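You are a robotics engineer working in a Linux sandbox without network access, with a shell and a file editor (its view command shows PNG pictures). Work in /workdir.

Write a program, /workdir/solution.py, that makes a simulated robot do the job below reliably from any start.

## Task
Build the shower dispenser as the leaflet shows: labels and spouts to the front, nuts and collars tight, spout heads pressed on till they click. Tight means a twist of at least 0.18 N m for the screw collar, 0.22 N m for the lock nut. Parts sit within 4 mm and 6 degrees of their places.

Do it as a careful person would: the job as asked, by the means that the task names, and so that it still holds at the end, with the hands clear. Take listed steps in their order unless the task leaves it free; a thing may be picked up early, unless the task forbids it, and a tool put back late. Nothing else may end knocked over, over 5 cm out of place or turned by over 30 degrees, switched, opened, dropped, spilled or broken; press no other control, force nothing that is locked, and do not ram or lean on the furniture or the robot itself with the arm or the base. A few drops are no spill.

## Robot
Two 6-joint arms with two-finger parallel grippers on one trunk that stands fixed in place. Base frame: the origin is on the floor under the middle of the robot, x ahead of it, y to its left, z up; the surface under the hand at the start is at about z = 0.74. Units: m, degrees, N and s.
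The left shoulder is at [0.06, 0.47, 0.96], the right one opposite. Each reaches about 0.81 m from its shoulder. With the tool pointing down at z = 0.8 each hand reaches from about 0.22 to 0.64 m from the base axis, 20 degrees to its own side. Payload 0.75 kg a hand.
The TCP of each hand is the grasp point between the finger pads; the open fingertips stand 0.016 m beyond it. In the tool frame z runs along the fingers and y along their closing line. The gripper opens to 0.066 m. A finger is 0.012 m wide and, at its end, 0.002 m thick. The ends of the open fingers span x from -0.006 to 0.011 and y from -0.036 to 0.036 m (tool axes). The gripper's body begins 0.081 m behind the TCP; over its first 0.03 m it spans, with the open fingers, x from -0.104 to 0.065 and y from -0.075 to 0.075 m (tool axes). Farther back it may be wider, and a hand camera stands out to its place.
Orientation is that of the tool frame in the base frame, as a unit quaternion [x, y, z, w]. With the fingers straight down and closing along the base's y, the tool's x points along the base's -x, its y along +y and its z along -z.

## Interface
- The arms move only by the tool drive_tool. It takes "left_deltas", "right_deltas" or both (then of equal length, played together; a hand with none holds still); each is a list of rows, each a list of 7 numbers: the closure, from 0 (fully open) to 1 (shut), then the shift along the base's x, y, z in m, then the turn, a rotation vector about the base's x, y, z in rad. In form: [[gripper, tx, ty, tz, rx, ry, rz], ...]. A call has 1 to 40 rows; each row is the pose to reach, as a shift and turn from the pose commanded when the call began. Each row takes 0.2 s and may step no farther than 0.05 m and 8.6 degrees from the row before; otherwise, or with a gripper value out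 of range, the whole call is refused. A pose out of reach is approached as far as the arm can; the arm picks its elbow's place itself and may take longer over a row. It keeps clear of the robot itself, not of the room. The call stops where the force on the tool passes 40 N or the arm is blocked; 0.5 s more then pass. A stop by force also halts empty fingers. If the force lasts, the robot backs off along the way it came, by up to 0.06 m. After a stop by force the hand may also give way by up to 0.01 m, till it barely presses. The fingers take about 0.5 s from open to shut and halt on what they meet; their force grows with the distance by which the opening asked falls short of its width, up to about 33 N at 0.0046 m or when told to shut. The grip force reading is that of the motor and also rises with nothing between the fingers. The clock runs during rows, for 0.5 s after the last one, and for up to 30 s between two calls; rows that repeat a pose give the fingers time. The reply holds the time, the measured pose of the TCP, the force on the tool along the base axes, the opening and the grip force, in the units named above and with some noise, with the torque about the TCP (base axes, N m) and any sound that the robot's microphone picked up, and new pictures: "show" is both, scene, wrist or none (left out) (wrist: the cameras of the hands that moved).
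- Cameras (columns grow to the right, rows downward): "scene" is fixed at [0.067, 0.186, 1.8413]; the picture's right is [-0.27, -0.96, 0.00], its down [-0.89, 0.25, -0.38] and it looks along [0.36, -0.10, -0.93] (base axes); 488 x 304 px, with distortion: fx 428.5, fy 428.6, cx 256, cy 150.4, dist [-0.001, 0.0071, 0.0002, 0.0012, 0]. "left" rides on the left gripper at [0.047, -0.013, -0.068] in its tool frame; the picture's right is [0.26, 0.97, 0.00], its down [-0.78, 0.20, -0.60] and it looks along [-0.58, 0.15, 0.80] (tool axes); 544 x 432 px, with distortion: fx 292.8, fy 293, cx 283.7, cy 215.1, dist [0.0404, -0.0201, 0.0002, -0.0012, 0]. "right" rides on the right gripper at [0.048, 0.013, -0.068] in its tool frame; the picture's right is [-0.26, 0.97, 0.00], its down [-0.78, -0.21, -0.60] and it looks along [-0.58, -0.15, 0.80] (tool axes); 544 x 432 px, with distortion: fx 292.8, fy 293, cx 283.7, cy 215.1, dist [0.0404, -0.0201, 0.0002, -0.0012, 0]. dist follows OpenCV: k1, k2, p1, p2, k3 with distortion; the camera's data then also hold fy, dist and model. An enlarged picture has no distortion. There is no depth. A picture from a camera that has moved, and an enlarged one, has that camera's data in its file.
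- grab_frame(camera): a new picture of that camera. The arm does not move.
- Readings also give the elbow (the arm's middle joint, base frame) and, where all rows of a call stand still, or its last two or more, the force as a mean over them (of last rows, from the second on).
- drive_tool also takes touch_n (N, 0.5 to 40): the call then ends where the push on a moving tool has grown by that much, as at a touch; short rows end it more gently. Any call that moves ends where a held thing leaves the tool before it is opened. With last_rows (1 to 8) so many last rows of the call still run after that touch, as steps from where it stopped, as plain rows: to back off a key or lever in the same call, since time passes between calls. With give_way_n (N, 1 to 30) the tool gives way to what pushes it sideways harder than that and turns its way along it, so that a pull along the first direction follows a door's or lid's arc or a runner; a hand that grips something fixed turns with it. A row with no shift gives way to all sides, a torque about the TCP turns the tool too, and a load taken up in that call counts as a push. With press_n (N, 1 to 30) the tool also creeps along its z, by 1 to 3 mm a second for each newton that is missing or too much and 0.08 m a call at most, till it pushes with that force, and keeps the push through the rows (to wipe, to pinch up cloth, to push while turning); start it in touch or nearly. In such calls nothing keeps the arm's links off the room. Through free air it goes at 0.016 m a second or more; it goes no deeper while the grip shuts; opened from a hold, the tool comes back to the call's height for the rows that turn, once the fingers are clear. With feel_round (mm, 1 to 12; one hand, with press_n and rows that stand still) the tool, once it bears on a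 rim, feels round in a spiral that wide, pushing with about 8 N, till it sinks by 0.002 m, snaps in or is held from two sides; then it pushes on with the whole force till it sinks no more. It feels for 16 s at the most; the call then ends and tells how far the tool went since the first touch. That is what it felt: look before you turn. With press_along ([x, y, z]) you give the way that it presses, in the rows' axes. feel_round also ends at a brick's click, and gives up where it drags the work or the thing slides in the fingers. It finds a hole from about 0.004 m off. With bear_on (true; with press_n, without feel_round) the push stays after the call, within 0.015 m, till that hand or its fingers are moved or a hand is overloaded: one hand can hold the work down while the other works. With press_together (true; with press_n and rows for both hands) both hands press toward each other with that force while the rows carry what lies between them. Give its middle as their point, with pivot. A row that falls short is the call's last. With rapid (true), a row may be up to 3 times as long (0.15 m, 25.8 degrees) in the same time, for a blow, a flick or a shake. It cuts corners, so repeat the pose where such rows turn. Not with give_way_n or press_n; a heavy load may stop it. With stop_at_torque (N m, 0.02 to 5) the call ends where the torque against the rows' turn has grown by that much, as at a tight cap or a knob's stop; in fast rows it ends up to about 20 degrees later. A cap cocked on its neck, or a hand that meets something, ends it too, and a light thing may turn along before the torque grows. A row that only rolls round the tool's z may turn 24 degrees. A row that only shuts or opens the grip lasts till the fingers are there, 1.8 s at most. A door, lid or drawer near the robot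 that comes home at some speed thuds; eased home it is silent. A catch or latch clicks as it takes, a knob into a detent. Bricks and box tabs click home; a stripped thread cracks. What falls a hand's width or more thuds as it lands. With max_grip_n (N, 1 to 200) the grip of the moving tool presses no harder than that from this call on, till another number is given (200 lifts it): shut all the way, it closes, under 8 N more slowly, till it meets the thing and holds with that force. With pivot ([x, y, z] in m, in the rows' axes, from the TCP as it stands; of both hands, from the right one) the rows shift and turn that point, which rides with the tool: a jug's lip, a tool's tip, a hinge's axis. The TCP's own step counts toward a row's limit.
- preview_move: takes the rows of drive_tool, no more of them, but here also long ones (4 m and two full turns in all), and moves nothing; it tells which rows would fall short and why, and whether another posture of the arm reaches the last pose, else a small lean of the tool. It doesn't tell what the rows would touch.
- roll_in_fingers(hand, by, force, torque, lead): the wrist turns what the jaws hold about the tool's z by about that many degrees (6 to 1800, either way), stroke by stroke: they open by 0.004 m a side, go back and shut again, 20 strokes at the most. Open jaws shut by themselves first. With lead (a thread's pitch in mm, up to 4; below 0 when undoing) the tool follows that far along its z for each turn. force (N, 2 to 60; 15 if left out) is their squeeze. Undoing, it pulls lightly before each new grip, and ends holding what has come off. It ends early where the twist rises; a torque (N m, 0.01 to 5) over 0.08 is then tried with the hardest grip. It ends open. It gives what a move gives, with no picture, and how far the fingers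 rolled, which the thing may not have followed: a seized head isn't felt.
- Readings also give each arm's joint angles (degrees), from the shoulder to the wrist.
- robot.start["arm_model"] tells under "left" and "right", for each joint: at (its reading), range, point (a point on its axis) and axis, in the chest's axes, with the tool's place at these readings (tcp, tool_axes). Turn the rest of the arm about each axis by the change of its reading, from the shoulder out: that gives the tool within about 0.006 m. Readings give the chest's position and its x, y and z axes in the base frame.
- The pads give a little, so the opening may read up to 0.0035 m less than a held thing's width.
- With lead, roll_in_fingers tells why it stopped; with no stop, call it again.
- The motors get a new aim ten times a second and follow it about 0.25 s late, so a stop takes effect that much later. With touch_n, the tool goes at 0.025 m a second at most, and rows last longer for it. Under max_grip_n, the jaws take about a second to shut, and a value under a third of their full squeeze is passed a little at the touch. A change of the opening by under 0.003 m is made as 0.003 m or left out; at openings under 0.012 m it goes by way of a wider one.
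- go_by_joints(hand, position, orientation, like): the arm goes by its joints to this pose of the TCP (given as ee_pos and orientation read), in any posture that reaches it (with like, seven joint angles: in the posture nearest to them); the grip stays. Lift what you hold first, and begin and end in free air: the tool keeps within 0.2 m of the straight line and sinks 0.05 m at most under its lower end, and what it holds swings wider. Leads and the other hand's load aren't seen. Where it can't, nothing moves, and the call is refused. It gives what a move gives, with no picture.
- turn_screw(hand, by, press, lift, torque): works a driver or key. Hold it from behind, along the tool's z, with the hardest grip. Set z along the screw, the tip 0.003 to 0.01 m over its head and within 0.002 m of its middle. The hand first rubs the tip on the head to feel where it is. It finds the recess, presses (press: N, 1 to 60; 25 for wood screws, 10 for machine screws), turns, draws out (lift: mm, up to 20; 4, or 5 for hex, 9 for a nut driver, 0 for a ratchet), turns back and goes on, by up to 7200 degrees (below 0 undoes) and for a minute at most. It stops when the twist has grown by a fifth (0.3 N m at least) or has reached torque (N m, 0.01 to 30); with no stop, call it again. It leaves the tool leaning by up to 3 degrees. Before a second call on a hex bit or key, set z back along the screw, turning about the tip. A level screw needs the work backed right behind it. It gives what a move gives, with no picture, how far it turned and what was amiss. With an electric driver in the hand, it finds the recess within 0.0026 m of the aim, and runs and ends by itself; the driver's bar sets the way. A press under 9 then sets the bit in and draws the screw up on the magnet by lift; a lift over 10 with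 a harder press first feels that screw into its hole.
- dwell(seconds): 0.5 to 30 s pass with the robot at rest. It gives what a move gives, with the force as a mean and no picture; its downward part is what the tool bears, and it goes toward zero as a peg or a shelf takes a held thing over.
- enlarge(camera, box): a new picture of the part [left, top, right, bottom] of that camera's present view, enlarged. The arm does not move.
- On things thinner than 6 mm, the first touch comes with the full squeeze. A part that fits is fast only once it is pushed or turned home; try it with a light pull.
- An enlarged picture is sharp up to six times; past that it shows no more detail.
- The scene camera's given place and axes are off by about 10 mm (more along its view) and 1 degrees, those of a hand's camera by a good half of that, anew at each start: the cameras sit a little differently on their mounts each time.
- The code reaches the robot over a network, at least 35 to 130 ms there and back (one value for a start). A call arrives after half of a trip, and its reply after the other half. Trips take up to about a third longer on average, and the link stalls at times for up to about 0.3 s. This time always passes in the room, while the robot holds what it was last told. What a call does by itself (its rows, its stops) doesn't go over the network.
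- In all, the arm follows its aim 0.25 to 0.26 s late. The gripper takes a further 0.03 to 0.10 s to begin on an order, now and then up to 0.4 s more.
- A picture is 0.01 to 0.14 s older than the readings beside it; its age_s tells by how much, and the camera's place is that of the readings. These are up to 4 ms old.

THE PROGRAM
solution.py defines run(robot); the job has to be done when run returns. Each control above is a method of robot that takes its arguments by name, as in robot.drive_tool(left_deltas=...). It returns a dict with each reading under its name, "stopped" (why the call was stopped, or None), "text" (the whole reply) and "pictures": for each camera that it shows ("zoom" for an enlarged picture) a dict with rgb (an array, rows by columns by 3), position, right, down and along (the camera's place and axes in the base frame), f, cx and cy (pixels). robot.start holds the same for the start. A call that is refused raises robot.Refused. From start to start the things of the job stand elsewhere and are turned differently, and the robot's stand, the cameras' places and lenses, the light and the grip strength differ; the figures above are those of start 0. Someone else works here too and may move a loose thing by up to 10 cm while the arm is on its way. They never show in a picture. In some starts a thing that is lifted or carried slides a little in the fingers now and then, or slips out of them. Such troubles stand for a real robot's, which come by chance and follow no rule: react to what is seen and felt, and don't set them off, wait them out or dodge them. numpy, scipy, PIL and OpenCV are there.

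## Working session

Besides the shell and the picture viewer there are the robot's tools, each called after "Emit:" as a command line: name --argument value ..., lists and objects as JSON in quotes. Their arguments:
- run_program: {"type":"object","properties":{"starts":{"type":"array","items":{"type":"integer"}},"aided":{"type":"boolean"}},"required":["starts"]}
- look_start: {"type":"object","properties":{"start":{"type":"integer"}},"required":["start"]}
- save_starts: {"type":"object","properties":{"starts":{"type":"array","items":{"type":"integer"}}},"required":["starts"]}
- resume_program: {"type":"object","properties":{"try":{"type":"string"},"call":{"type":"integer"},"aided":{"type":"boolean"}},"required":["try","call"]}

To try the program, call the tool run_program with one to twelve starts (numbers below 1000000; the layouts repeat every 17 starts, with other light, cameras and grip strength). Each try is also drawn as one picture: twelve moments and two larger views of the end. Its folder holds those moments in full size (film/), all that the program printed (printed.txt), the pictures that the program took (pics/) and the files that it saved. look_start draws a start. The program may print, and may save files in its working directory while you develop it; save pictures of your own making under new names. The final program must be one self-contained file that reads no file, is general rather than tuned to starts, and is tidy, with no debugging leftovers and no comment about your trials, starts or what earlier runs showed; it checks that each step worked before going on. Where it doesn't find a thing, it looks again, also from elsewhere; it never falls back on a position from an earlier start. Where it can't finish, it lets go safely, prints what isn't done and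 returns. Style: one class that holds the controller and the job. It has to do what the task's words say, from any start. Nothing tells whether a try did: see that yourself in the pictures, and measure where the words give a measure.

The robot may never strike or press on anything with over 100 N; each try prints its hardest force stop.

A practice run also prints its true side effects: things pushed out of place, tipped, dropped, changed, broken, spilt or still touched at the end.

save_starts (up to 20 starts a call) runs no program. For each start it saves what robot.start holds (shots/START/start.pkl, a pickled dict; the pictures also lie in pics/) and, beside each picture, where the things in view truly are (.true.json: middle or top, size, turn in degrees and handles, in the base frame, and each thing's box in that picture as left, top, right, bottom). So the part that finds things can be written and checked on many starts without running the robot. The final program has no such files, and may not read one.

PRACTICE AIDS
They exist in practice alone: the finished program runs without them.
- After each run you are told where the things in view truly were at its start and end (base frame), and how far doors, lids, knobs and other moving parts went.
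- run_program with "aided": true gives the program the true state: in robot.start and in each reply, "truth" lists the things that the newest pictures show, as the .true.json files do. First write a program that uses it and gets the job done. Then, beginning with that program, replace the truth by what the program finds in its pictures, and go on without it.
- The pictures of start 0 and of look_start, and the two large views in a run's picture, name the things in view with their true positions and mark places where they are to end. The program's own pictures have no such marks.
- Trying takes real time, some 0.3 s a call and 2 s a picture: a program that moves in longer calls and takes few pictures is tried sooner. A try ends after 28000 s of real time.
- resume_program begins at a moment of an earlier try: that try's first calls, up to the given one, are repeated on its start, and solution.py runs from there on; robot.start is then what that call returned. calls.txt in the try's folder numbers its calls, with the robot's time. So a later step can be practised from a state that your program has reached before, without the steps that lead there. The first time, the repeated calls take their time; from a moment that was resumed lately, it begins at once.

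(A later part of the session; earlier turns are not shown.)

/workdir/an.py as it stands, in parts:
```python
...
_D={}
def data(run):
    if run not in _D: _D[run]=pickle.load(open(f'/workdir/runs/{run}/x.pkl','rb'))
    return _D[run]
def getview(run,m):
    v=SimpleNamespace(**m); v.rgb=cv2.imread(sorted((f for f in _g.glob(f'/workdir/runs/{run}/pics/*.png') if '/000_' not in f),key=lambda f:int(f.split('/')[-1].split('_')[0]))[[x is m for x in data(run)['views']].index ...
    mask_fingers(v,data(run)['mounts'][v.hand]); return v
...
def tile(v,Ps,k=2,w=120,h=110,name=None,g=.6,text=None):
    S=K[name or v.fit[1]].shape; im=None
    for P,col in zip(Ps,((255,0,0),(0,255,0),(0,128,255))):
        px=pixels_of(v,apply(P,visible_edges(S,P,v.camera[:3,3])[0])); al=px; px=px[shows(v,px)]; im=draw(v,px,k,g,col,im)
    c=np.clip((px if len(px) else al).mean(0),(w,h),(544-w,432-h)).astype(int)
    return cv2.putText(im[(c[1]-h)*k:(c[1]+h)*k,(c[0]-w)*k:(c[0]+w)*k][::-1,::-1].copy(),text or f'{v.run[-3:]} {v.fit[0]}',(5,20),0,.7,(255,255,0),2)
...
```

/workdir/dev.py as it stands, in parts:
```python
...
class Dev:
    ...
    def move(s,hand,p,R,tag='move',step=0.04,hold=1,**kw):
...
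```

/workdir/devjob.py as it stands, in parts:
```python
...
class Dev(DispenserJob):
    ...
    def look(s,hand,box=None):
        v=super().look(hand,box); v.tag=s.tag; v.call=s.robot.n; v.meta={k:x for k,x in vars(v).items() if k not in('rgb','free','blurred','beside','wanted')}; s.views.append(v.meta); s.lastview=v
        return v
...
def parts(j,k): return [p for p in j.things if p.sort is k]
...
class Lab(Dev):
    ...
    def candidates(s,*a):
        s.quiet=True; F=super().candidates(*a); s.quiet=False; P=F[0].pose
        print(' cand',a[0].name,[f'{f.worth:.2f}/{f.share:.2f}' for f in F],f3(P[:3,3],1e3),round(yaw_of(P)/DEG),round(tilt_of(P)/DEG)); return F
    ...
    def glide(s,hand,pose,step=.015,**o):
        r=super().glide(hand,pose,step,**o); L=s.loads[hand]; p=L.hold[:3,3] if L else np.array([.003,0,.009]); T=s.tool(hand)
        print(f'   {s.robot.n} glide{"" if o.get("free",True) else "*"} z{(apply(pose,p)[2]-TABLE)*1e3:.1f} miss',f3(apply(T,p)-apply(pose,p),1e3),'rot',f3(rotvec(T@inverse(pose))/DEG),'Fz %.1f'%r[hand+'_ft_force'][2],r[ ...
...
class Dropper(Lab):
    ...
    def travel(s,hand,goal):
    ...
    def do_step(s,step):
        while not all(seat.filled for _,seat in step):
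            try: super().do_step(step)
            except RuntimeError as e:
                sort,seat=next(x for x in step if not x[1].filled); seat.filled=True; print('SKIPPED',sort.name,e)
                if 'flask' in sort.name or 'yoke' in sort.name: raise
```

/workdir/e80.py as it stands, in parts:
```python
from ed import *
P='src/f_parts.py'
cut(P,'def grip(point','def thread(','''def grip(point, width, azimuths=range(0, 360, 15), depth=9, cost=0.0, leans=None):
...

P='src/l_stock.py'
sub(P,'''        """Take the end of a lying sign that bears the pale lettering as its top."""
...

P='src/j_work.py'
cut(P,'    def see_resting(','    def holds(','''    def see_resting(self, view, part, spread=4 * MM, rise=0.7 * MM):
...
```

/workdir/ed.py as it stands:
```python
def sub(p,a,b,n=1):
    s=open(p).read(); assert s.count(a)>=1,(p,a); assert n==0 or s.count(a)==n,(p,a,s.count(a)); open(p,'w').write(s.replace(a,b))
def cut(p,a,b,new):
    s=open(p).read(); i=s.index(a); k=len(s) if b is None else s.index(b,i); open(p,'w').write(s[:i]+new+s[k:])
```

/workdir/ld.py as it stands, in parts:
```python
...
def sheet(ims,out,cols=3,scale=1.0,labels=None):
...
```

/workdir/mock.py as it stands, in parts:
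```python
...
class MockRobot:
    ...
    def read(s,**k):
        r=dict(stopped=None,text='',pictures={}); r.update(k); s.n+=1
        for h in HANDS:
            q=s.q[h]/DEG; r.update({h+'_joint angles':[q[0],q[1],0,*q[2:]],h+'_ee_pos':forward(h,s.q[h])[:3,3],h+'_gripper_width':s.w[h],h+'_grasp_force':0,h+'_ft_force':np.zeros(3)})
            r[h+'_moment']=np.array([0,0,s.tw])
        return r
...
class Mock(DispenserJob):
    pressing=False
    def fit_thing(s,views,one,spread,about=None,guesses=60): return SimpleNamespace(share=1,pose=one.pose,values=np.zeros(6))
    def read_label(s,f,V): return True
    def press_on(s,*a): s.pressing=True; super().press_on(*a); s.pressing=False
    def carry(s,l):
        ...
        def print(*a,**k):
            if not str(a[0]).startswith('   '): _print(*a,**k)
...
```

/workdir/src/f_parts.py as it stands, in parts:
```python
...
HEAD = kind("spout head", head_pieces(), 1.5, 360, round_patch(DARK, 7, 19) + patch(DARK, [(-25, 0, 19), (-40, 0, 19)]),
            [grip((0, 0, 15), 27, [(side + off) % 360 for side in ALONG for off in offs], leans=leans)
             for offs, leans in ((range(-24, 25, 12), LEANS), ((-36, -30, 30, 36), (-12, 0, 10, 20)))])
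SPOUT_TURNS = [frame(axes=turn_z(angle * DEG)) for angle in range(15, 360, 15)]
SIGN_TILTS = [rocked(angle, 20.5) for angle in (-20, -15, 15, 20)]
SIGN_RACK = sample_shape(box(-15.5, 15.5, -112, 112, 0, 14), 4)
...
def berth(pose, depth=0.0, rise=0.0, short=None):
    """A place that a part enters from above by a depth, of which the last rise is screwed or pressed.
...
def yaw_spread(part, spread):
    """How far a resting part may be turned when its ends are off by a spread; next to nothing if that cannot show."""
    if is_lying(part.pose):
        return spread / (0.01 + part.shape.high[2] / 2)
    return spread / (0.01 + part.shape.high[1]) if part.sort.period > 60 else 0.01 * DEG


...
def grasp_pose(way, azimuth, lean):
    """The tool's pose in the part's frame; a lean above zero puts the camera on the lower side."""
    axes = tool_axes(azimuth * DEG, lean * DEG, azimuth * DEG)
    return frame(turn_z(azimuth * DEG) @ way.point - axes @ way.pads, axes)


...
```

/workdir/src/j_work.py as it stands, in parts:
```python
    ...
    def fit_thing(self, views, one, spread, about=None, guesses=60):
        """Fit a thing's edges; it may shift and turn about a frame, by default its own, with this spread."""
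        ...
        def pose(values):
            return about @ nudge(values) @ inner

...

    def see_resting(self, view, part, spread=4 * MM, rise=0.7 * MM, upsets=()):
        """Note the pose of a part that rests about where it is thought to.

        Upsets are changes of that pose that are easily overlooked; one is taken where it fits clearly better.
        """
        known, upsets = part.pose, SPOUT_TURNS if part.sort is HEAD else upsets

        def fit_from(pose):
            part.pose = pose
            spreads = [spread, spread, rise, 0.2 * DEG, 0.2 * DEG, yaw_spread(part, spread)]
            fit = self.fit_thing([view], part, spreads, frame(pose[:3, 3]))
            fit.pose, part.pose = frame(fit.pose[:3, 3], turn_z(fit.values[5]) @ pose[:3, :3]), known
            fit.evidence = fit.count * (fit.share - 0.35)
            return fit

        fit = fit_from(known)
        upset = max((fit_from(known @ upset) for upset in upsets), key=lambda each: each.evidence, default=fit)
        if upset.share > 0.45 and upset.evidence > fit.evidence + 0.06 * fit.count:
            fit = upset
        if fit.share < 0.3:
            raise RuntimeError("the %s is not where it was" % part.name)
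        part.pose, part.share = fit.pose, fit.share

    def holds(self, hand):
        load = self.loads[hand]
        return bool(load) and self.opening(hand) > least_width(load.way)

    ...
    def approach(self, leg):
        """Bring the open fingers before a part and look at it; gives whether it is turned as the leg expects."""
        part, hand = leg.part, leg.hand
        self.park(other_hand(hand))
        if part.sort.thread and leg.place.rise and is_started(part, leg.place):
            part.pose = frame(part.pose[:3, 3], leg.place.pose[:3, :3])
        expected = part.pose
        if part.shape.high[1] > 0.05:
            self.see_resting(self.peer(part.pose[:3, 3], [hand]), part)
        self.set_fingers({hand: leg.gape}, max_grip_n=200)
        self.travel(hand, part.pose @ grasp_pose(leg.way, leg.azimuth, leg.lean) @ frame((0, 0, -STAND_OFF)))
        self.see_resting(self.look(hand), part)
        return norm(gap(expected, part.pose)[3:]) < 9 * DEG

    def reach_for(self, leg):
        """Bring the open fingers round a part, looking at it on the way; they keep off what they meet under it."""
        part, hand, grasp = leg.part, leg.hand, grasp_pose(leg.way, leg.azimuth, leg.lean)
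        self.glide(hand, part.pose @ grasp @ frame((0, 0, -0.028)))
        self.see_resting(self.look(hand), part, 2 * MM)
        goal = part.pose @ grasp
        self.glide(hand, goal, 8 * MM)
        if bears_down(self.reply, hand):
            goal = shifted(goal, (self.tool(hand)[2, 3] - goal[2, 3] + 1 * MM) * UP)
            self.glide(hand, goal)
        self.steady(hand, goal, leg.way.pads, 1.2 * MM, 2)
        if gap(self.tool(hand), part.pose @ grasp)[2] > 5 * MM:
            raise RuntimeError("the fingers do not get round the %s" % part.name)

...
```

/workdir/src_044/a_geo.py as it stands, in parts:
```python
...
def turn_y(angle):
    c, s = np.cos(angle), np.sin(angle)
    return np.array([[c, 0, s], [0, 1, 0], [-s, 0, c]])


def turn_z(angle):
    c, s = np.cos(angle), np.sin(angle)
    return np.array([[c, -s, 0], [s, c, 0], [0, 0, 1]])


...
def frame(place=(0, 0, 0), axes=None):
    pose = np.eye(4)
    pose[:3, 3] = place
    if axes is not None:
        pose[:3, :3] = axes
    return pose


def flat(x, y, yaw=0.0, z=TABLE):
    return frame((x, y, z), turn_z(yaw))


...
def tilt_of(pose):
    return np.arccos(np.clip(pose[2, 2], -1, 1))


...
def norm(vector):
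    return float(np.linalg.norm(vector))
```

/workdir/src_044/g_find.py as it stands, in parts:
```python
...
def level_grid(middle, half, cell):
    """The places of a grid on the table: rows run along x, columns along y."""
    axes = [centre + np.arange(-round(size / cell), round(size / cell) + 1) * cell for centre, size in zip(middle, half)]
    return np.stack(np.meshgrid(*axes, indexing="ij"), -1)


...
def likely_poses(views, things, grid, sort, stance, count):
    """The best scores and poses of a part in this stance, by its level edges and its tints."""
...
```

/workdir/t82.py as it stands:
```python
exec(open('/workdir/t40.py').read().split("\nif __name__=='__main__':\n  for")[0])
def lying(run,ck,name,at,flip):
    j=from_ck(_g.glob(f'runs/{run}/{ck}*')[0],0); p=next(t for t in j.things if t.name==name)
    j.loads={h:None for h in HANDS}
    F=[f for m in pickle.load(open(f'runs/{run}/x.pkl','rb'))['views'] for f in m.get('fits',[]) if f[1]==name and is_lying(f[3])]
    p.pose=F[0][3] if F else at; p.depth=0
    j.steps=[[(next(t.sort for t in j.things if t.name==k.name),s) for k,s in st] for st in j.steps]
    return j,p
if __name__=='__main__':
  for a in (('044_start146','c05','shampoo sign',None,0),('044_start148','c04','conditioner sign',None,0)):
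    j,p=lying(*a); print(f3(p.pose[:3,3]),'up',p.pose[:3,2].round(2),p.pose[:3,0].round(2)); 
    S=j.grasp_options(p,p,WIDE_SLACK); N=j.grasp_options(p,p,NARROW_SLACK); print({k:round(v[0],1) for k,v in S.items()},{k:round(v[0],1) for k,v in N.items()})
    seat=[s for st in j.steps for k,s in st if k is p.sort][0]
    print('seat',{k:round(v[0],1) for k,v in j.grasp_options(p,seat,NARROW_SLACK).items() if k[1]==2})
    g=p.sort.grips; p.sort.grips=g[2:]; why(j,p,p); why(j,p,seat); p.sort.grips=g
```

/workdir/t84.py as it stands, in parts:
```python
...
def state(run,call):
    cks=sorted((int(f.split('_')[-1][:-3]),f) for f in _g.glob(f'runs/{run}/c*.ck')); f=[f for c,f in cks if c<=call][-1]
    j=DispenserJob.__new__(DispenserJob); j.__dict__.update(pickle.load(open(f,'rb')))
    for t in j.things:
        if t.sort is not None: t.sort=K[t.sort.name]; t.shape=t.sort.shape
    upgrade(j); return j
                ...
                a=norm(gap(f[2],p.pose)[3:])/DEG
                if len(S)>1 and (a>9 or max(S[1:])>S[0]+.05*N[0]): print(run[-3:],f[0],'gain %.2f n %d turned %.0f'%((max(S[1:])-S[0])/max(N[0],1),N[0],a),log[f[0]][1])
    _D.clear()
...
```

View /workdir/v/a.png

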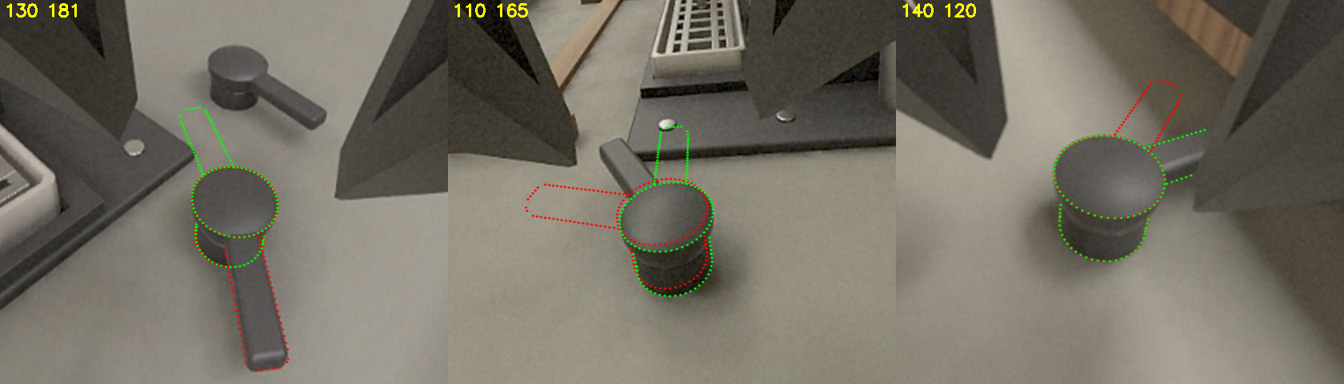

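```bash
cd /workdir && python - <<'E'
from ed import *
P='src/j_work.py'
cut(P,'    def see_resting(','    def holds(','''    def see_resting(self, view, part, spread=4 * MM, rise=0.7 * MM, tilts=()):
        """Note the pose of a part that rests about where it is thought to.

        It is taken to have one of these tilts, or its spout to point another way, where that fits clearly better.
        """
        known = part.pose

        def fit_from(pose, reach):
            part.pose = pose
            spreads = [reach, reach, rise, 0.2 * DEG, 0.2 * DEG, yaw_spread(part, reach)]
            fit = self.fit_thing([view], part, spreads, frame(pose[:3, 3]))
            fit.pose, part.pose = frame(fit.pose[:3, 3], turn_z(fit.values[5]) @ pose[:3, :3]), known
            fit.evidence = fit.count * (fit.share - 0.35)
            return fit

        fit, rivals = fit_from(known, spread), [fit_from(known @ tilt, spread) for tilt in tilts]
        if part.sort is HEAD and fit.share > 0.4:
            rivals = [fit_from(fit.pose @ frame(axes=turn_z(angle * DEG)), 2 * MM) for angle in range(10, 360, 10)]
        rival = max(rivals, key=lambda each: each.evidence, default=fit)
        if rival.share > 0.45 and rival.evidence > fit.evidence + 0.06 * fit.count:
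            fit = rival
        if fit.share < 0.3:
            raise RuntimeError("the %s is not where it was" % part.name)
        part.pose, part.share = fit.pose, fit.share

''')
sub('src/f_parts.py','''SPOUT_TURNS = [frame(axes=turn_z(angle * DEG)) for angle in range(15, 360, 15)]
''','')
sub('src/l_stock.py','upsets=()','tilts=()')
sub('t84.py','S[0]+.05*N[0]','S[0]+.03*N[0]')
E
(timeout 570 python t84.py '04[34]_*' head > o1.txt 2>&1 &  timeout 570 python t84.py '03[37]_*' head > o2.txt 2>&1; wait); cat o1.txt o2.txt | cut -c1-150
```

```text
120 124 gain 0.03 n 106 turned 0 true-est [ 7.4 -0.2  0.8] yaw 0 tilt 0
130 172 gain 0.04 n 131 turned 1 true-est [-9.9 -2.5  1.7] yaw 0 tilt 0
140 119 gain 0.05 n 135 turned 0 true-est [-1.   8.1  1.7] yaw -35 tilt 0
140 120 gain 0.07 n 136 turned 37 true-est [-1.   8.1  1.5] yaw -35 tilt 0
140 124 gain 0.16 n 135 turned 31 true-est [2.3 8.3 1.5] yaw -28 tilt 0
142 161 gain 0.28 n 106 turned 3 true-est [-0.3 -1.8  2.4] yaw -5 tilt 0
147 139 gain 0.04 n 136 turned 0 true-est [-7.  -3.8  2.2] yaw 0 tilt 0
150 120 gain 0.03 n 120 turned 0 true-est [ 80.5 101.7   0.6] yaw -84 tilt 0
150 126 gain 0.05 n 128 turned 1 true-est [-103.2 -296.6 -157.4] yaw -8 tilt 0
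150 134 gain 0.04 n 101 turned 0 true-est [ 2.9 -3.9  0.5] yaw 0 tilt 0
150 135 gain 0.03 n 110 turned 0 true-est [ 2.5 -3.8 -0.3] yaw 0 tilt 0
151 135 gain 0.06 n 135 turned 0 true-est [-150.1  225.1   -1. ] yaw -11 tilt 0
228 fits 189 s
108 144 gain 0.07 n 88 turned 0 true-est [-151.1   90.8    2.8] yaw 35 tilt 0
108 158 gain 0.06 n 95 turned 0 true-est [1.3 0.  2.1] yaw 0 tilt 0
108 171 gain 0.08 n 98 turned 0 true-est [ 2.9 -0.2  2.1] yaw 0 tilt 0
109 158 gain 0.05 n 124 turned 1 true-est [-16.2 175.1   3.4] yaw 156 tilt 0
110 165 gain 0.24 n 142 turned 43 true-est [11.4  9.4  3.9] yaw -42 tilt 0
114 164 gain 0.18 n 114 turned 12 true-est [-3.6 63.7  0.6] yaw 1 tilt 1
116 165 gain 0.06 n 128 turned 1 true-est [ 80.1 102.4   0.2] yaw -84 tilt 0
116 170 gain 0.03 n 134 turned 1 true-est [ 5.7 -4.5  2.5] yaw 0 tilt 2
84 fits 73 s
```

```bash
cd /workdir && python - <<'E'
from ed import *
P='src/j_work.py'
sub(P,'''        self.travel(hand, part.pose @ grasp_pose(leg.way, leg.azimuth, leg.lean) @ frame((0, 0, -STAND_OFF)))
        self.see_resting(self.look(hand), part)
        return norm(gap(expected, part.pose)[3:]) < 9 * DEG
''','''        for move, distance, spread in ((self.travel, STAND_OFF, 4 * MM), (self.glide, 0.028, 2 * MM)):
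            move(hand, part.pose @ grasp_pose(leg.way, leg.azimuth, leg.lean) @ frame((0, 0, -distance)))
            self.see_resting(self.look(hand), part, spread)
            if norm(gap(expected, part.pose)[3:]) > 9 * DEG:
                return False
        return True
''')
sub(P,'''        """Bring the open fingers round a part, looking at it on the way; they keep off what they meet under it."""
        part, hand, grasp = leg.part, leg.hand, grasp_pose(leg.way, leg.azimuth, leg.lean)
        self.glide(hand, part.pose @ grasp @ frame((0, 0, -0.028)))
        self.see_resting(self.look(hand), part, 2 * MM)
''','''        """Bring the open fingers round a part; they keep off what they meet under it."""
        part, hand, grasp = leg.part, leg.hand, grasp_pose(leg.way, leg.azimuth, leg.lean)
''')
sub('mock.py','share=1,pose=one.pose','share=1,count=100,pose=one.pose')
sub('mock.py',"    def read_label(s,f,V): return True","    def read_label(s,f,V): return True\n    def approach(s,l): s.leg=l; return super().approach(l)")
E
cat > t86.py <<'E'
exec(open('/workdir/t82.py').read().split("\nif __name__=='__main__':\n  for a")[0])
import traceback
cases={'146':('044_start146','c05','shampoo sign',None,0),'148':('044_start148','c04','conditioner sign',None,0),'149':('044_start149','c08','conditioner flask',frame((.288,.451,.764),turn_z(139*DEG)@turn_y(90*DEG)),0)}
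for c in sys.argv[1:]:
    j,p=lying(*cases[c]); t0=time.time(); print(c)
    if c=='149': p.pose=p.pose@frame(axes=turn_z(np.pi/2))
    try: j.do_step(next(st for st in j.steps if any(k is p.sort for k,_ in st)))
    except Exception: print(traceback.format_exc()[-700:])
    print('cpu',round(time.time()-t0))
E
(timeout 570 python t86.py 146 149 > o1.txt 2>&1 &  timeout 570 python t86.py 148 > o2.txt 2>&1; wait); cat o1.txt o2.txt | cut -c1-600
```

```text
146
sign l g41 lean90 az0>0 c40.9 | sign l g41 lean50 az0>0 c19.1 | cpu 9
149
flask l g48 lean-25 az90>90 c2.2 | flask l g48 lean-90 az90>90 c27.3 | flask l g48 lean45 az270>270 c4.3 | flask l g48 lean0 az90>90 c1.5 | cpu 18
148
sign l g41 lean-90 az180>180 c41.0 | sign l g41 lean50 az0>0 c19.2 | sign l g5 lean-5 az270>90 c1.3 | cpu 7
```

```bash
cd /workdir && cat > t87.py <<'E'
exec(open('/workdir/t84.py').read().split("\nif __name__=='__main__':\n  n=0")[0])
L=[]
import re
for d in sorted(_g.glob('runs/044_*')):
  run=d.split('/')[-1]; txt=open(d+'/log.txt').read()
  for m in re.finditer(r'DROPPED lock nut.*\n.*\n.*\n +(\d+) glide.*\n +(\d+) glide.*\n.*\[(.*?)\] .*\n',txt):
    c=int(m[2]); at=np.array([float(x) for x in m[3].split()])*MM; j=state(run,c); p=min(j.parts(NUT) or [t for t in j.things if t.name=='lock nut'],key=lambda t:norm(t.pose[:3,3]-at)); at=p.pose[:3,3].copy()
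    V=[getview(run,x) for x in data(run)['views'] if x['call']>c][:2]; j.things=[t for t in j.things if t is not p]
    F=j.candidates(p,V,level_grid(at[:2],(.16,.16),CELL),NUT.stances,[berth(p.pose)]); print(run[-3:],[f'{f.worth:.2f}/{f.share:.2f}/{tilt_of(f.pose)/DEG:.0f}' for f in F[:5]],f3(F[0].pose[:3,3]-at,1e3))
    for v in V: L.append(tile(v,[F[0].pose],4,35,30,'lock nut',text=run[-3:]))
  _D.clear()
sheet(L,'v/a.png',6,.8)
E
python t87.py
```

```text
141 ['0.46/0.71/0', '0.18/0.71/0', '0.28/0.41/42', '0.01/0.68/0', '0.00/0.12/0'] [-1.61  1.    0.8 ]
144 ['0.50/0.67/0', '0.34/0.43/42', '0.17/0.68/0', '0.00/0.22/0', '0.00/0.26/0'] [-2.31 -0.63  0.04]
144 ['0.18/0.40/90', '0.00/0.36/0', '0.00/0.18/0', '0.00/0.19/0', '0.00/0.20/90'] [-4.17 -8.91 14.28]
145 ['0.47/0.68/0', '0.17/0.67/0', '0.26/0.36/42', '0.00/0.27/0', '0.00/0.20/0'] [-1.    0.89  0.8 ]
148 ['0.52/0.67/0', '0.33/0.41/42', '0.17/0.66/0', '0.00/0.10/0', '0.00/0.11/0'] [ 0.24 -0.29 -0.23]
150 ['0.14/0.36/0', '0.00/0.22/0', '0.00/0.22/0', '0.00/0.33/90', '0.00/0.24/90'] [-3.96 14.3  -0.43]
151 ['0.27/0.62/0', '0.15/0.62/0', '0.01/0.44/0', '0.00/0.21/0', '0.00/0.26/90'] [-0.64 -2.87 -0.74]
```

View /workdir/v/a.png

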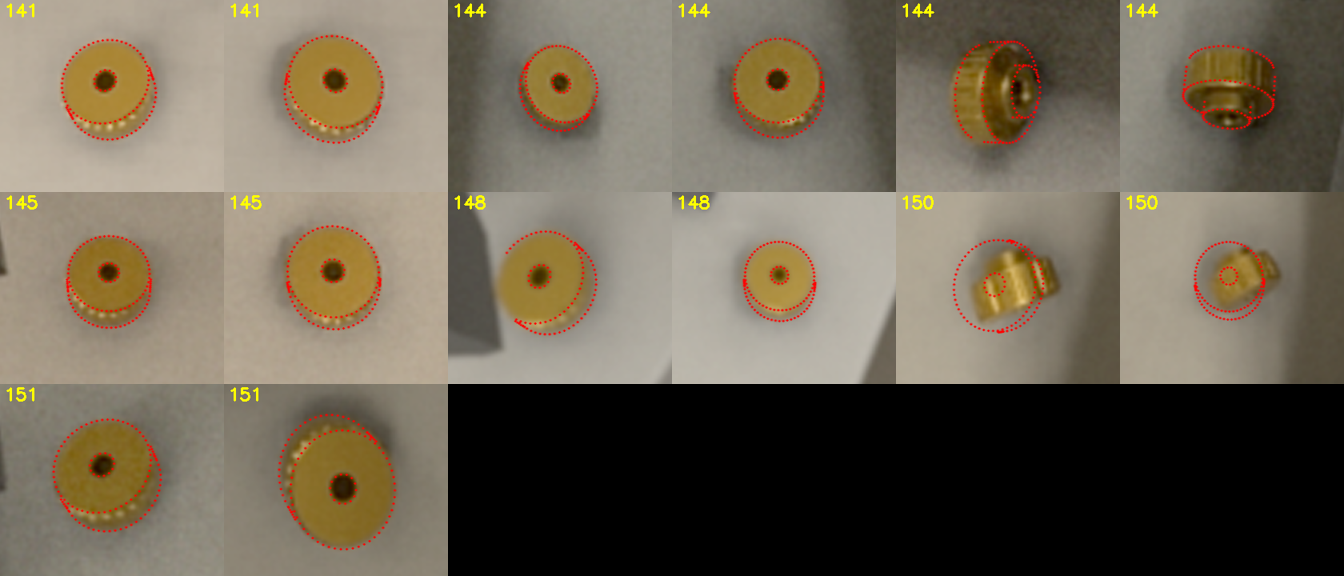

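```bash
cd /workdir && sed -n 60,161p src/c_view.py; cat > t88.py <<'E'
exec(open('/workdir/t84.py').read().split("\nif __name__=='__main__':\n  n=0")[0])
L=[]
for run,c,at in (('044_start150',534,(.230,-.331)),('044_start144',712,(.208,-.369))):
    j=state(run,c); p=min([t for t in j.things if t.name=='lock nut'],key=lambda t:norm(t.pose[:2,3]-at))
    V=[getview(run,x) for x in data(run)['views'] if x['call']>c][:2]; j.things=[t for t in j.things if t is not p]
    G=likely_poses(V,j.things,level_grid(at,(.16,.16),CELL),NUT,NUT.stances[1],3); print([(round(s,2),f3(P[:3,3],1e3).round().tolist(),P[:2,2].round(1).tolist()) for s,P in G])
    F=[]
    for a in range(0,360,20):
        p.pose=flat(*at,a*DEG)@NUT.stances[1]; f=j.fit_thing(V,p,[4*MM,4*MM,.7*MM,1e-4,1e-4,10*DEG],flat(*at),100); F.append(f)
    f=max(F,key=lambda f:f.share); print([round(x.share,2) for x in F],f3(f.pose[:3,3],1e3),f.pose[:2,2])
    for v in V: L.append(tile(v,[f.pose],6,30,26,'lock nut',text=run[-3:]))
sheet(L,'v/a.png',4,.9)
E
python t88.py
```

```text
    length = np.clip(np.linalg.norm(ways, axis=1), 2, 14)[:, None, None, None]
    along = np.linspace(-0.5, 0.5, 7)[None, :, None, None] * length * unit(ways)[:, None, None]
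    centres = pixels[:, None] + across[None, :, None] * normals[:, None]
    band = colours(view, centres[:, None] + along).mean(1)
    span = round(1 / step)
    slope = np.zeros_like(band)
    slope[:, span:-span] = band[:, 2 * span:] - band[:, :-2 * span]
    grey = slope.mean(2)
    size = np.sqrt(grey ** 2 + 0.7 * (slope - grey[..., None]).var(2))
    level = cv2.blur(band.mean(2), (8 * span + 1, 1))
    contrast = size / (1.5 + 0.018 * level)
    left, here, right = size[:, :-2], size[:, 1:-1], size[:, 2:]
    peak = (here >= left) & (here > right) & shows(view, centres[:, 1:-1], 1)
    if view.wanted is not None:
        peak &= cv2.remap(view.wanted, centres[:, 1:-1].astype(np.float32), None, cv2.INTER_NEAREST) > 0
    strength = np.where(peak, contrast[:, 1:-1] ** 2 / (1 + contrast[:, 1:-1] ** 2), 0)
    strength *= 0.7 + 0.3 * np.tanh(contrast[:, 1:-1] / 5)
    offset = across[1:-1] + step * np.clip(0.5 * (left - right) / (left - 2 * here + right - 1e-6), -0.5, 0.5)
    best = np.argsort(-strength, 1)[:, :3 + reach // 5]
    return np.take_along_axis(offset, best, 1), np.take_along_axis(strength, best, 1)


def gather_edges(sights, values, covariance, least_reach):
    """Edge peaks beside every visible model edge, and how the edges move with the values.

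    A sight is a view with a function that takes the values and gives the visible edge points and
    their directions in the model's frame, and one that gives the model's pose in the camera.
    """
    slopes, offsets, strengths, worths = [], [], [], []
    tiny = 1e-5
    for view, edges, place in sights:
        points, ways = edges(values)
        pose = place(values)
        local = apply(pose, points)
        pixels = project(view, local)
        keep = shows(view, pixels) & (local[:, 2] > 0.015)
        if keep.sum() < 3:
            continue
        points, ways, pixels = points[keep], ways[keep], pixels[keep]
        grain = np.maximum(1, GRAIN * view.focal[0] / local[keep, 2:])
        runs = project(view, apply(pose, points + ways / 2)) - project(view, apply(pose, points - ways / 2))
        normals = unit(runs[:, ::-1] * (1, -1))
        slope = np.stack([((project(view, apply(place(values + tiny * way), points)) - pixels) * normals).sum(1)
                          for way in np.eye(len(values))], 1) / (tiny * grain)
        spread = np.sqrt(np.einsum("ij,jk,ik->i", slope, covariance, slope))
        reach = int(np.clip(2.8 * np.percentile(spread, 90), least_reach, 70))
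        offset, strength = edge_peaks(view, pixels, runs, normals * grain, reach)
        pad = ((0, 0), (0, 17 - offset.shape[1]))
        slants = np.cross(unit(ways @ pose[:3, :3].T), unit(local[keep]))
        worths.append(np.linalg.norm(slants, axis=1, keepdims=True))
        slopes.append(slope)
        offsets.append(np.pad(offset, pad))
        strengths.append(np.pad(strength, pad))
    if not slopes:
        return None
    offsets, worths = np.concatenate(offsets), np.concatenate(worths)
    strengths = np.concatenate(strengths) * worths / worths.mean()
    used = max(1, int((strengths > 0).any(0).sum()))
    return np.concatenate(slopes), offsets[:, :used].astype(np.float32), strengths[:, :used].astype(np.float32)


def settle(slopes, offsets, strengths, steps, pull, prior, width):
    """Move each guess to the edge peaks within about width pixels; gives the guesses and their scores."""
    for _ in range(3):
        miss = offsets[None] - (steps @ slopes.T).astype(np.float32)[..., None]
        vote = strengths[None] / (1 + (miss / width) ** 2) ** 2
        best = vote.argmax(2)[..., None]
        vote, miss = np.take_along_axis(vote, best, 2)[..., 0], np.take_along_axis(miss, best, 2)[..., 0]
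        weight = vote / (2 * width ** 2)
        information = (slopes.T[None] * weight[:, None]) @ slopes
        push = (weight * miss) @ slopes - (steps - pull) @ prior
        steps = steps + np.linalg.solve(information + prior, push[..., None])[..., 0]
    scores = vote.sum(1) - 0.5 * np.einsum("ij,jk,ik->i", steps - pull, prior, steps - pull)
    return steps, scores, information, vote


def fit_edges(sights, covariance, guesses=60):
    """The values, zero beforehand with this covariance, that lay the model's edges on the pictures'."""
    covariance = np.asarray(covariance, float)
    if covariance.ndim == 1:
        covariance = np.diag(covariance ** 2)
    prior, size = np.linalg.inv(covariance), len(covariance)
    values = np.zeros(size)
    found = gather_edges(sights, values, covariance, 5)
    if found is None:
        return SimpleNamespace(values=values, information=prior * 0, share=0.0, count=0)
    few = [part[::max(1, len(part) // 250)] for part in found]
    spread = np.sqrt(np.einsum("ij,jk,ik->i", few[0], covariance, few[0])).mean()
    steps = np.random.default_rng(0).multivariate_normal(values, 1.3 * covariance, guesses)
    steps[0] = 0
    width = np.clip(spread / 3, 1.5, 6)
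    for share in (1, 0.6, 0.35):
        steps, scores, _, _ = settle(*few, steps, values, prior, max(1.5, share * width))
        steps = steps[np.argsort(-scores)[:max(1, len(steps) // 3)]]
    values = steps[0]
    for width in (2.0, 1.0):
        found = gather_edges(sights, values, covariance * 0, 6)
        if found is None:
            return SimpleNamespace(values=values, information=prior * 0, share=0.0, count=0)
        step, _, information, vote = settle(*found, np.zeros((1, size)), -values, prior, width)
        values = values + step[0]
    return SimpleNamespace(values=values, information=information[0], share=float(vote.mean()), count=vote.shape[1])
[(np.float64(0.42), [215.0, -335.0, 754.0], [1.0, 0.2]), (np.float64(0.01), [189.0, -234.0, 754.0], [0.1, -1.0]), (np.float64(0.01), [190.0, -308.0, 754.0], [-0.0, 1.0])]
[0.29, 0.32, 0.31, 0.32, 0.31, 0.57, 0.58, 0.58, 0.56, 0.3, 0.34, 0.33, 0.33, 0.34, 0.33, 0.47, 0.46, 0.32] [ 230.49 -340.4   753.51] [-0.59260631  0.80549225]
[(np.float64(0.43), [210.0, -356.0, 754.0], [-0.2, -1.0]), (np.float64(0.07), [180.0, -386.0, 754.0], [0.5, 0.9]), (np.float64(0.02), [191.0, -338.0, 754.0], [0.1, -1.0])]
[0.36, 0.34, 0.35, 0.32, 0.36, 0.38, 0.38, 0.35, 0.35, 0.34, 0.34, 0.35, 0.38, 0.37, 0.41, 0.36, 0.34, 0.35] [ 205.49 -355.3   753.82] [ 0.1903351  -0.98171918]
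```

View /workdir/v/a.png

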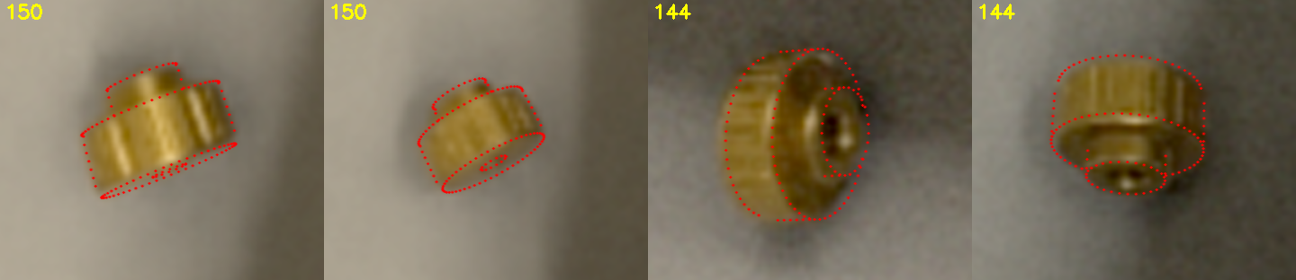

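```bash
cd /workdir; wc -l src/*; cat src/l_stock.py
```

```text
   100 src/a_geo.py
   115 src/b_shape.py
   161 src/c_view.py
    50 src/d_finger.py
   115 src/e_arm.py
   246 src/f_parts.py
    75 src/f_room.py
   172 src/g_find.py
   270 src/h_ctrl.py
   216 src/i_move.py
   224 src/j_work.py
    79 src/k_screw.py
    91 src/l_stock.py
   170 src/m_job.py
  2084 total
    # ------------------------------------------------------------ taking stock

    def survey(self):
        """Pictures of the table's two ends from above; they also tell each camera's colour cast."""
        views = []
        for x, y, lean in ((0.25, 0.5, -12), (0.39, 0.55, 0), (0.52, 0.52, 0), (0.59, 0.4, 18), (0.48, 0.26, 0),
                           (0.36, 0.28, 0), (0.25, 0.26, -15)):
            poses = {hand: frame((x, SIDE[hand] * y, 1.08), tool_axes(0, lean * DEG)) for hand in HANDS}
            self.swing({hand: self.joints_for(hand, pose) for hand, pose in poses.items()})
            views += [self.look(hand) for hand in HANDS]
        grid = level_grid(self.base[:2, 3] - (0.03, 0), (0.22, 0.6), 0.01)
        for hand in HANDS:
            maps = [from_above(view, grid, TABLE) for view in views if view.hand == hand]
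            self.whites[hand] = np.median(np.concatenate([picture[seen] for picture, seen in maps]), 0)
        return views

    def candidates(self, part, views, grid, stances, places):
        """The likeliest poses of a part, on the table or in one of some places, each fitted to its best pictures."""
        others, fits = [one for one in self.things if one is not part], []
        guesses = [(score, pose, berth(pose @ inverse(stance), part.sort.depth * (stance is stances[0])))
                   for stance in stances for score, pose in likely_poses(views, others, grid, part.sort, stance, 3)]
        guesses += [(0.25, shifted(place.pose, place.rise / 2 * UP), place) for place in places]
        for score, part.pose, place in guesses:
            spread = [2 * MM, 2 * MM + 0.05 * part.shape.high[1], 0.7 * MM + place.rise / 2, 0.01 * DEG, 0.01 * DEG,
                      yaw_spread(part, 1.3 * MM)]
            fit = self.fit_thing(best_views(views, others, part, 4), part, spread, place.pose)
            fit.worth, fit.depth = score * fit.share * (fit.share > 0.36), place.depth
            fits.append(fit)
        return sorted(fits, key=lambda fit: -fit.worth * fit.share)

    def find(self, part, views, grid, stances, places=()):
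        """Find a part, at first on a piece of the table; in doubt, look at the likely places and at those least seen."""
        for attempt in range(18):
            grid = grid if attempt < 7 else WHOLE_TABLE
            fits = self.candidates(part, views, grid, stances, places)
            if fits[0].worth > max(0.06, 0.13 - 0.01 * attempt):
                part.pose, part.depth = fits[0].pose, fits[0].depth
                return
            if attempt % 2:
                cover = cv2.blur(fuse_level(views, [], grid, TABLE + 0.02)[2], (25, 25))
                cover = cover + self.random.uniform(0, 0.02, cover.shape) + (grid[..., 0] < 0.2)
                spot = np.r_[grid.reshape(-1, 2)[cover.argmin()], TABLE]
            else:
                spot = apply(fits[attempt // 2 % len(fits)].pose, part.shape.high * UP)
            try:
                views.append(self.peer(spot, choice=1 if attempt else 60))
            except RuntimeError as trouble:
                print("Looking on: %s." % trouble)
        raise RuntimeError("the %s was not found" % part.name)

    def read_label(self, flask, views):
        """Take the face of a flask that most likely bears the label as its front; look at it till that is sure."""
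        for _ in range(4):
            side = unit(0.7 * UP - flask.pose[:3, 0])
            views = views or [self.peer(apply(flask.pose, 0.06 * UP), side=side)]
            flask.faces = flask.faces + sum(label_signs(view, self.things, flask) for view in views)
            face, views = flask.faces.argmax(), []
            flask.pose, flask.faces = flask.pose @ frame(axes=turn_z(face * np.pi / 2)), np.roll(flask.faces, -face)
            if flask.faces[0] - flask.faces[1:].max() > 0.2:
                return

    def read_sign(self, sign):
        """Look a sign in the face; the end of a lying one that bears the pale lettering is taken as its top."""
        face = sign.pose[:3, 0] * np.sign(sign.pose[:3, 0] @ (-0.2, 0, 1))
        view = self.peer(apply(sign.pose, 20 * MM * UP), side=unit(face + 0.7 * UP))
        self.see_resting(view, sign, tilts=() if is_lying(sign.pose) else SIGN_TILTS)
        bands = [[(2.4 * sign.pose[2, 0], y, z) for y in range(-16, 17) for z in heights] for heights in ((24, 27), (7, 10))]
        top, foot = colours(view, pixels_of(view, apply(sign.pose, np.array(bands) * MM))).mean((1, 2))
        if is_lying(sign.pose) and foot > top:
            sign.pose = sign.pose @ frame(34 * MM * UP, turn_y(np.pi))

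    def take_stock(self, views):
        """Find the leaflet, every part and the racks that some of them stand in."""
        views = [self.locate_view(view) for view in views + self.survey()]
        behind = level_grid(self.base[:2, 3] + (0.2, 0), (0.16, 0.4), CELL)
        for sort in [LEAFLET] + FLASKS + [PUMP] * 3 + [YOKE, PAN, GRID] + SIGNS + [HEAD] * 3 + [NUT] * 2 + [COLLAR] * 3:
            part = thing(sort.name, sort.shape, None, sort)
            beside = [level_grid(one.pose[:2, 3], (0.15, 0.15), CELL) for one in self.things if one.depth == sort.depth > 0]
            self.find(part, views, behind if sort is LEAFLET else beside[0] if beside else WHOLE_TABLE, sort.stances[:1])
            self.things.append(part)
        for shape, sorts in ((SIGN_RACK, SIGNS), (PUMP_RACK, [PUMP]), (YOKE_RESTS, [YOKE])):
            places = np.array([part.pose[:2, 3] for part in self.parts(*sorts)])
            along = np.linalg.svd(places - places.mean(0))[2][0] if len(places) > 1 else self.parts(*sorts)[0].pose[:2, 1]
            self.things.append(thing("rack", shape, flat(*places.mean(0), np.arctan2(-along[0], along[1]))))
        self.unknown = []
        self.slots = [berth(part.pose, part.depth) for part in self.things if part.depth]
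        for flask in self.parts(*FLASKS):
            self.read_label(flask, views)

    def parts(self, *sorts):
        return [one for sort in sorts for one in self.things if one.sort is sort]
```

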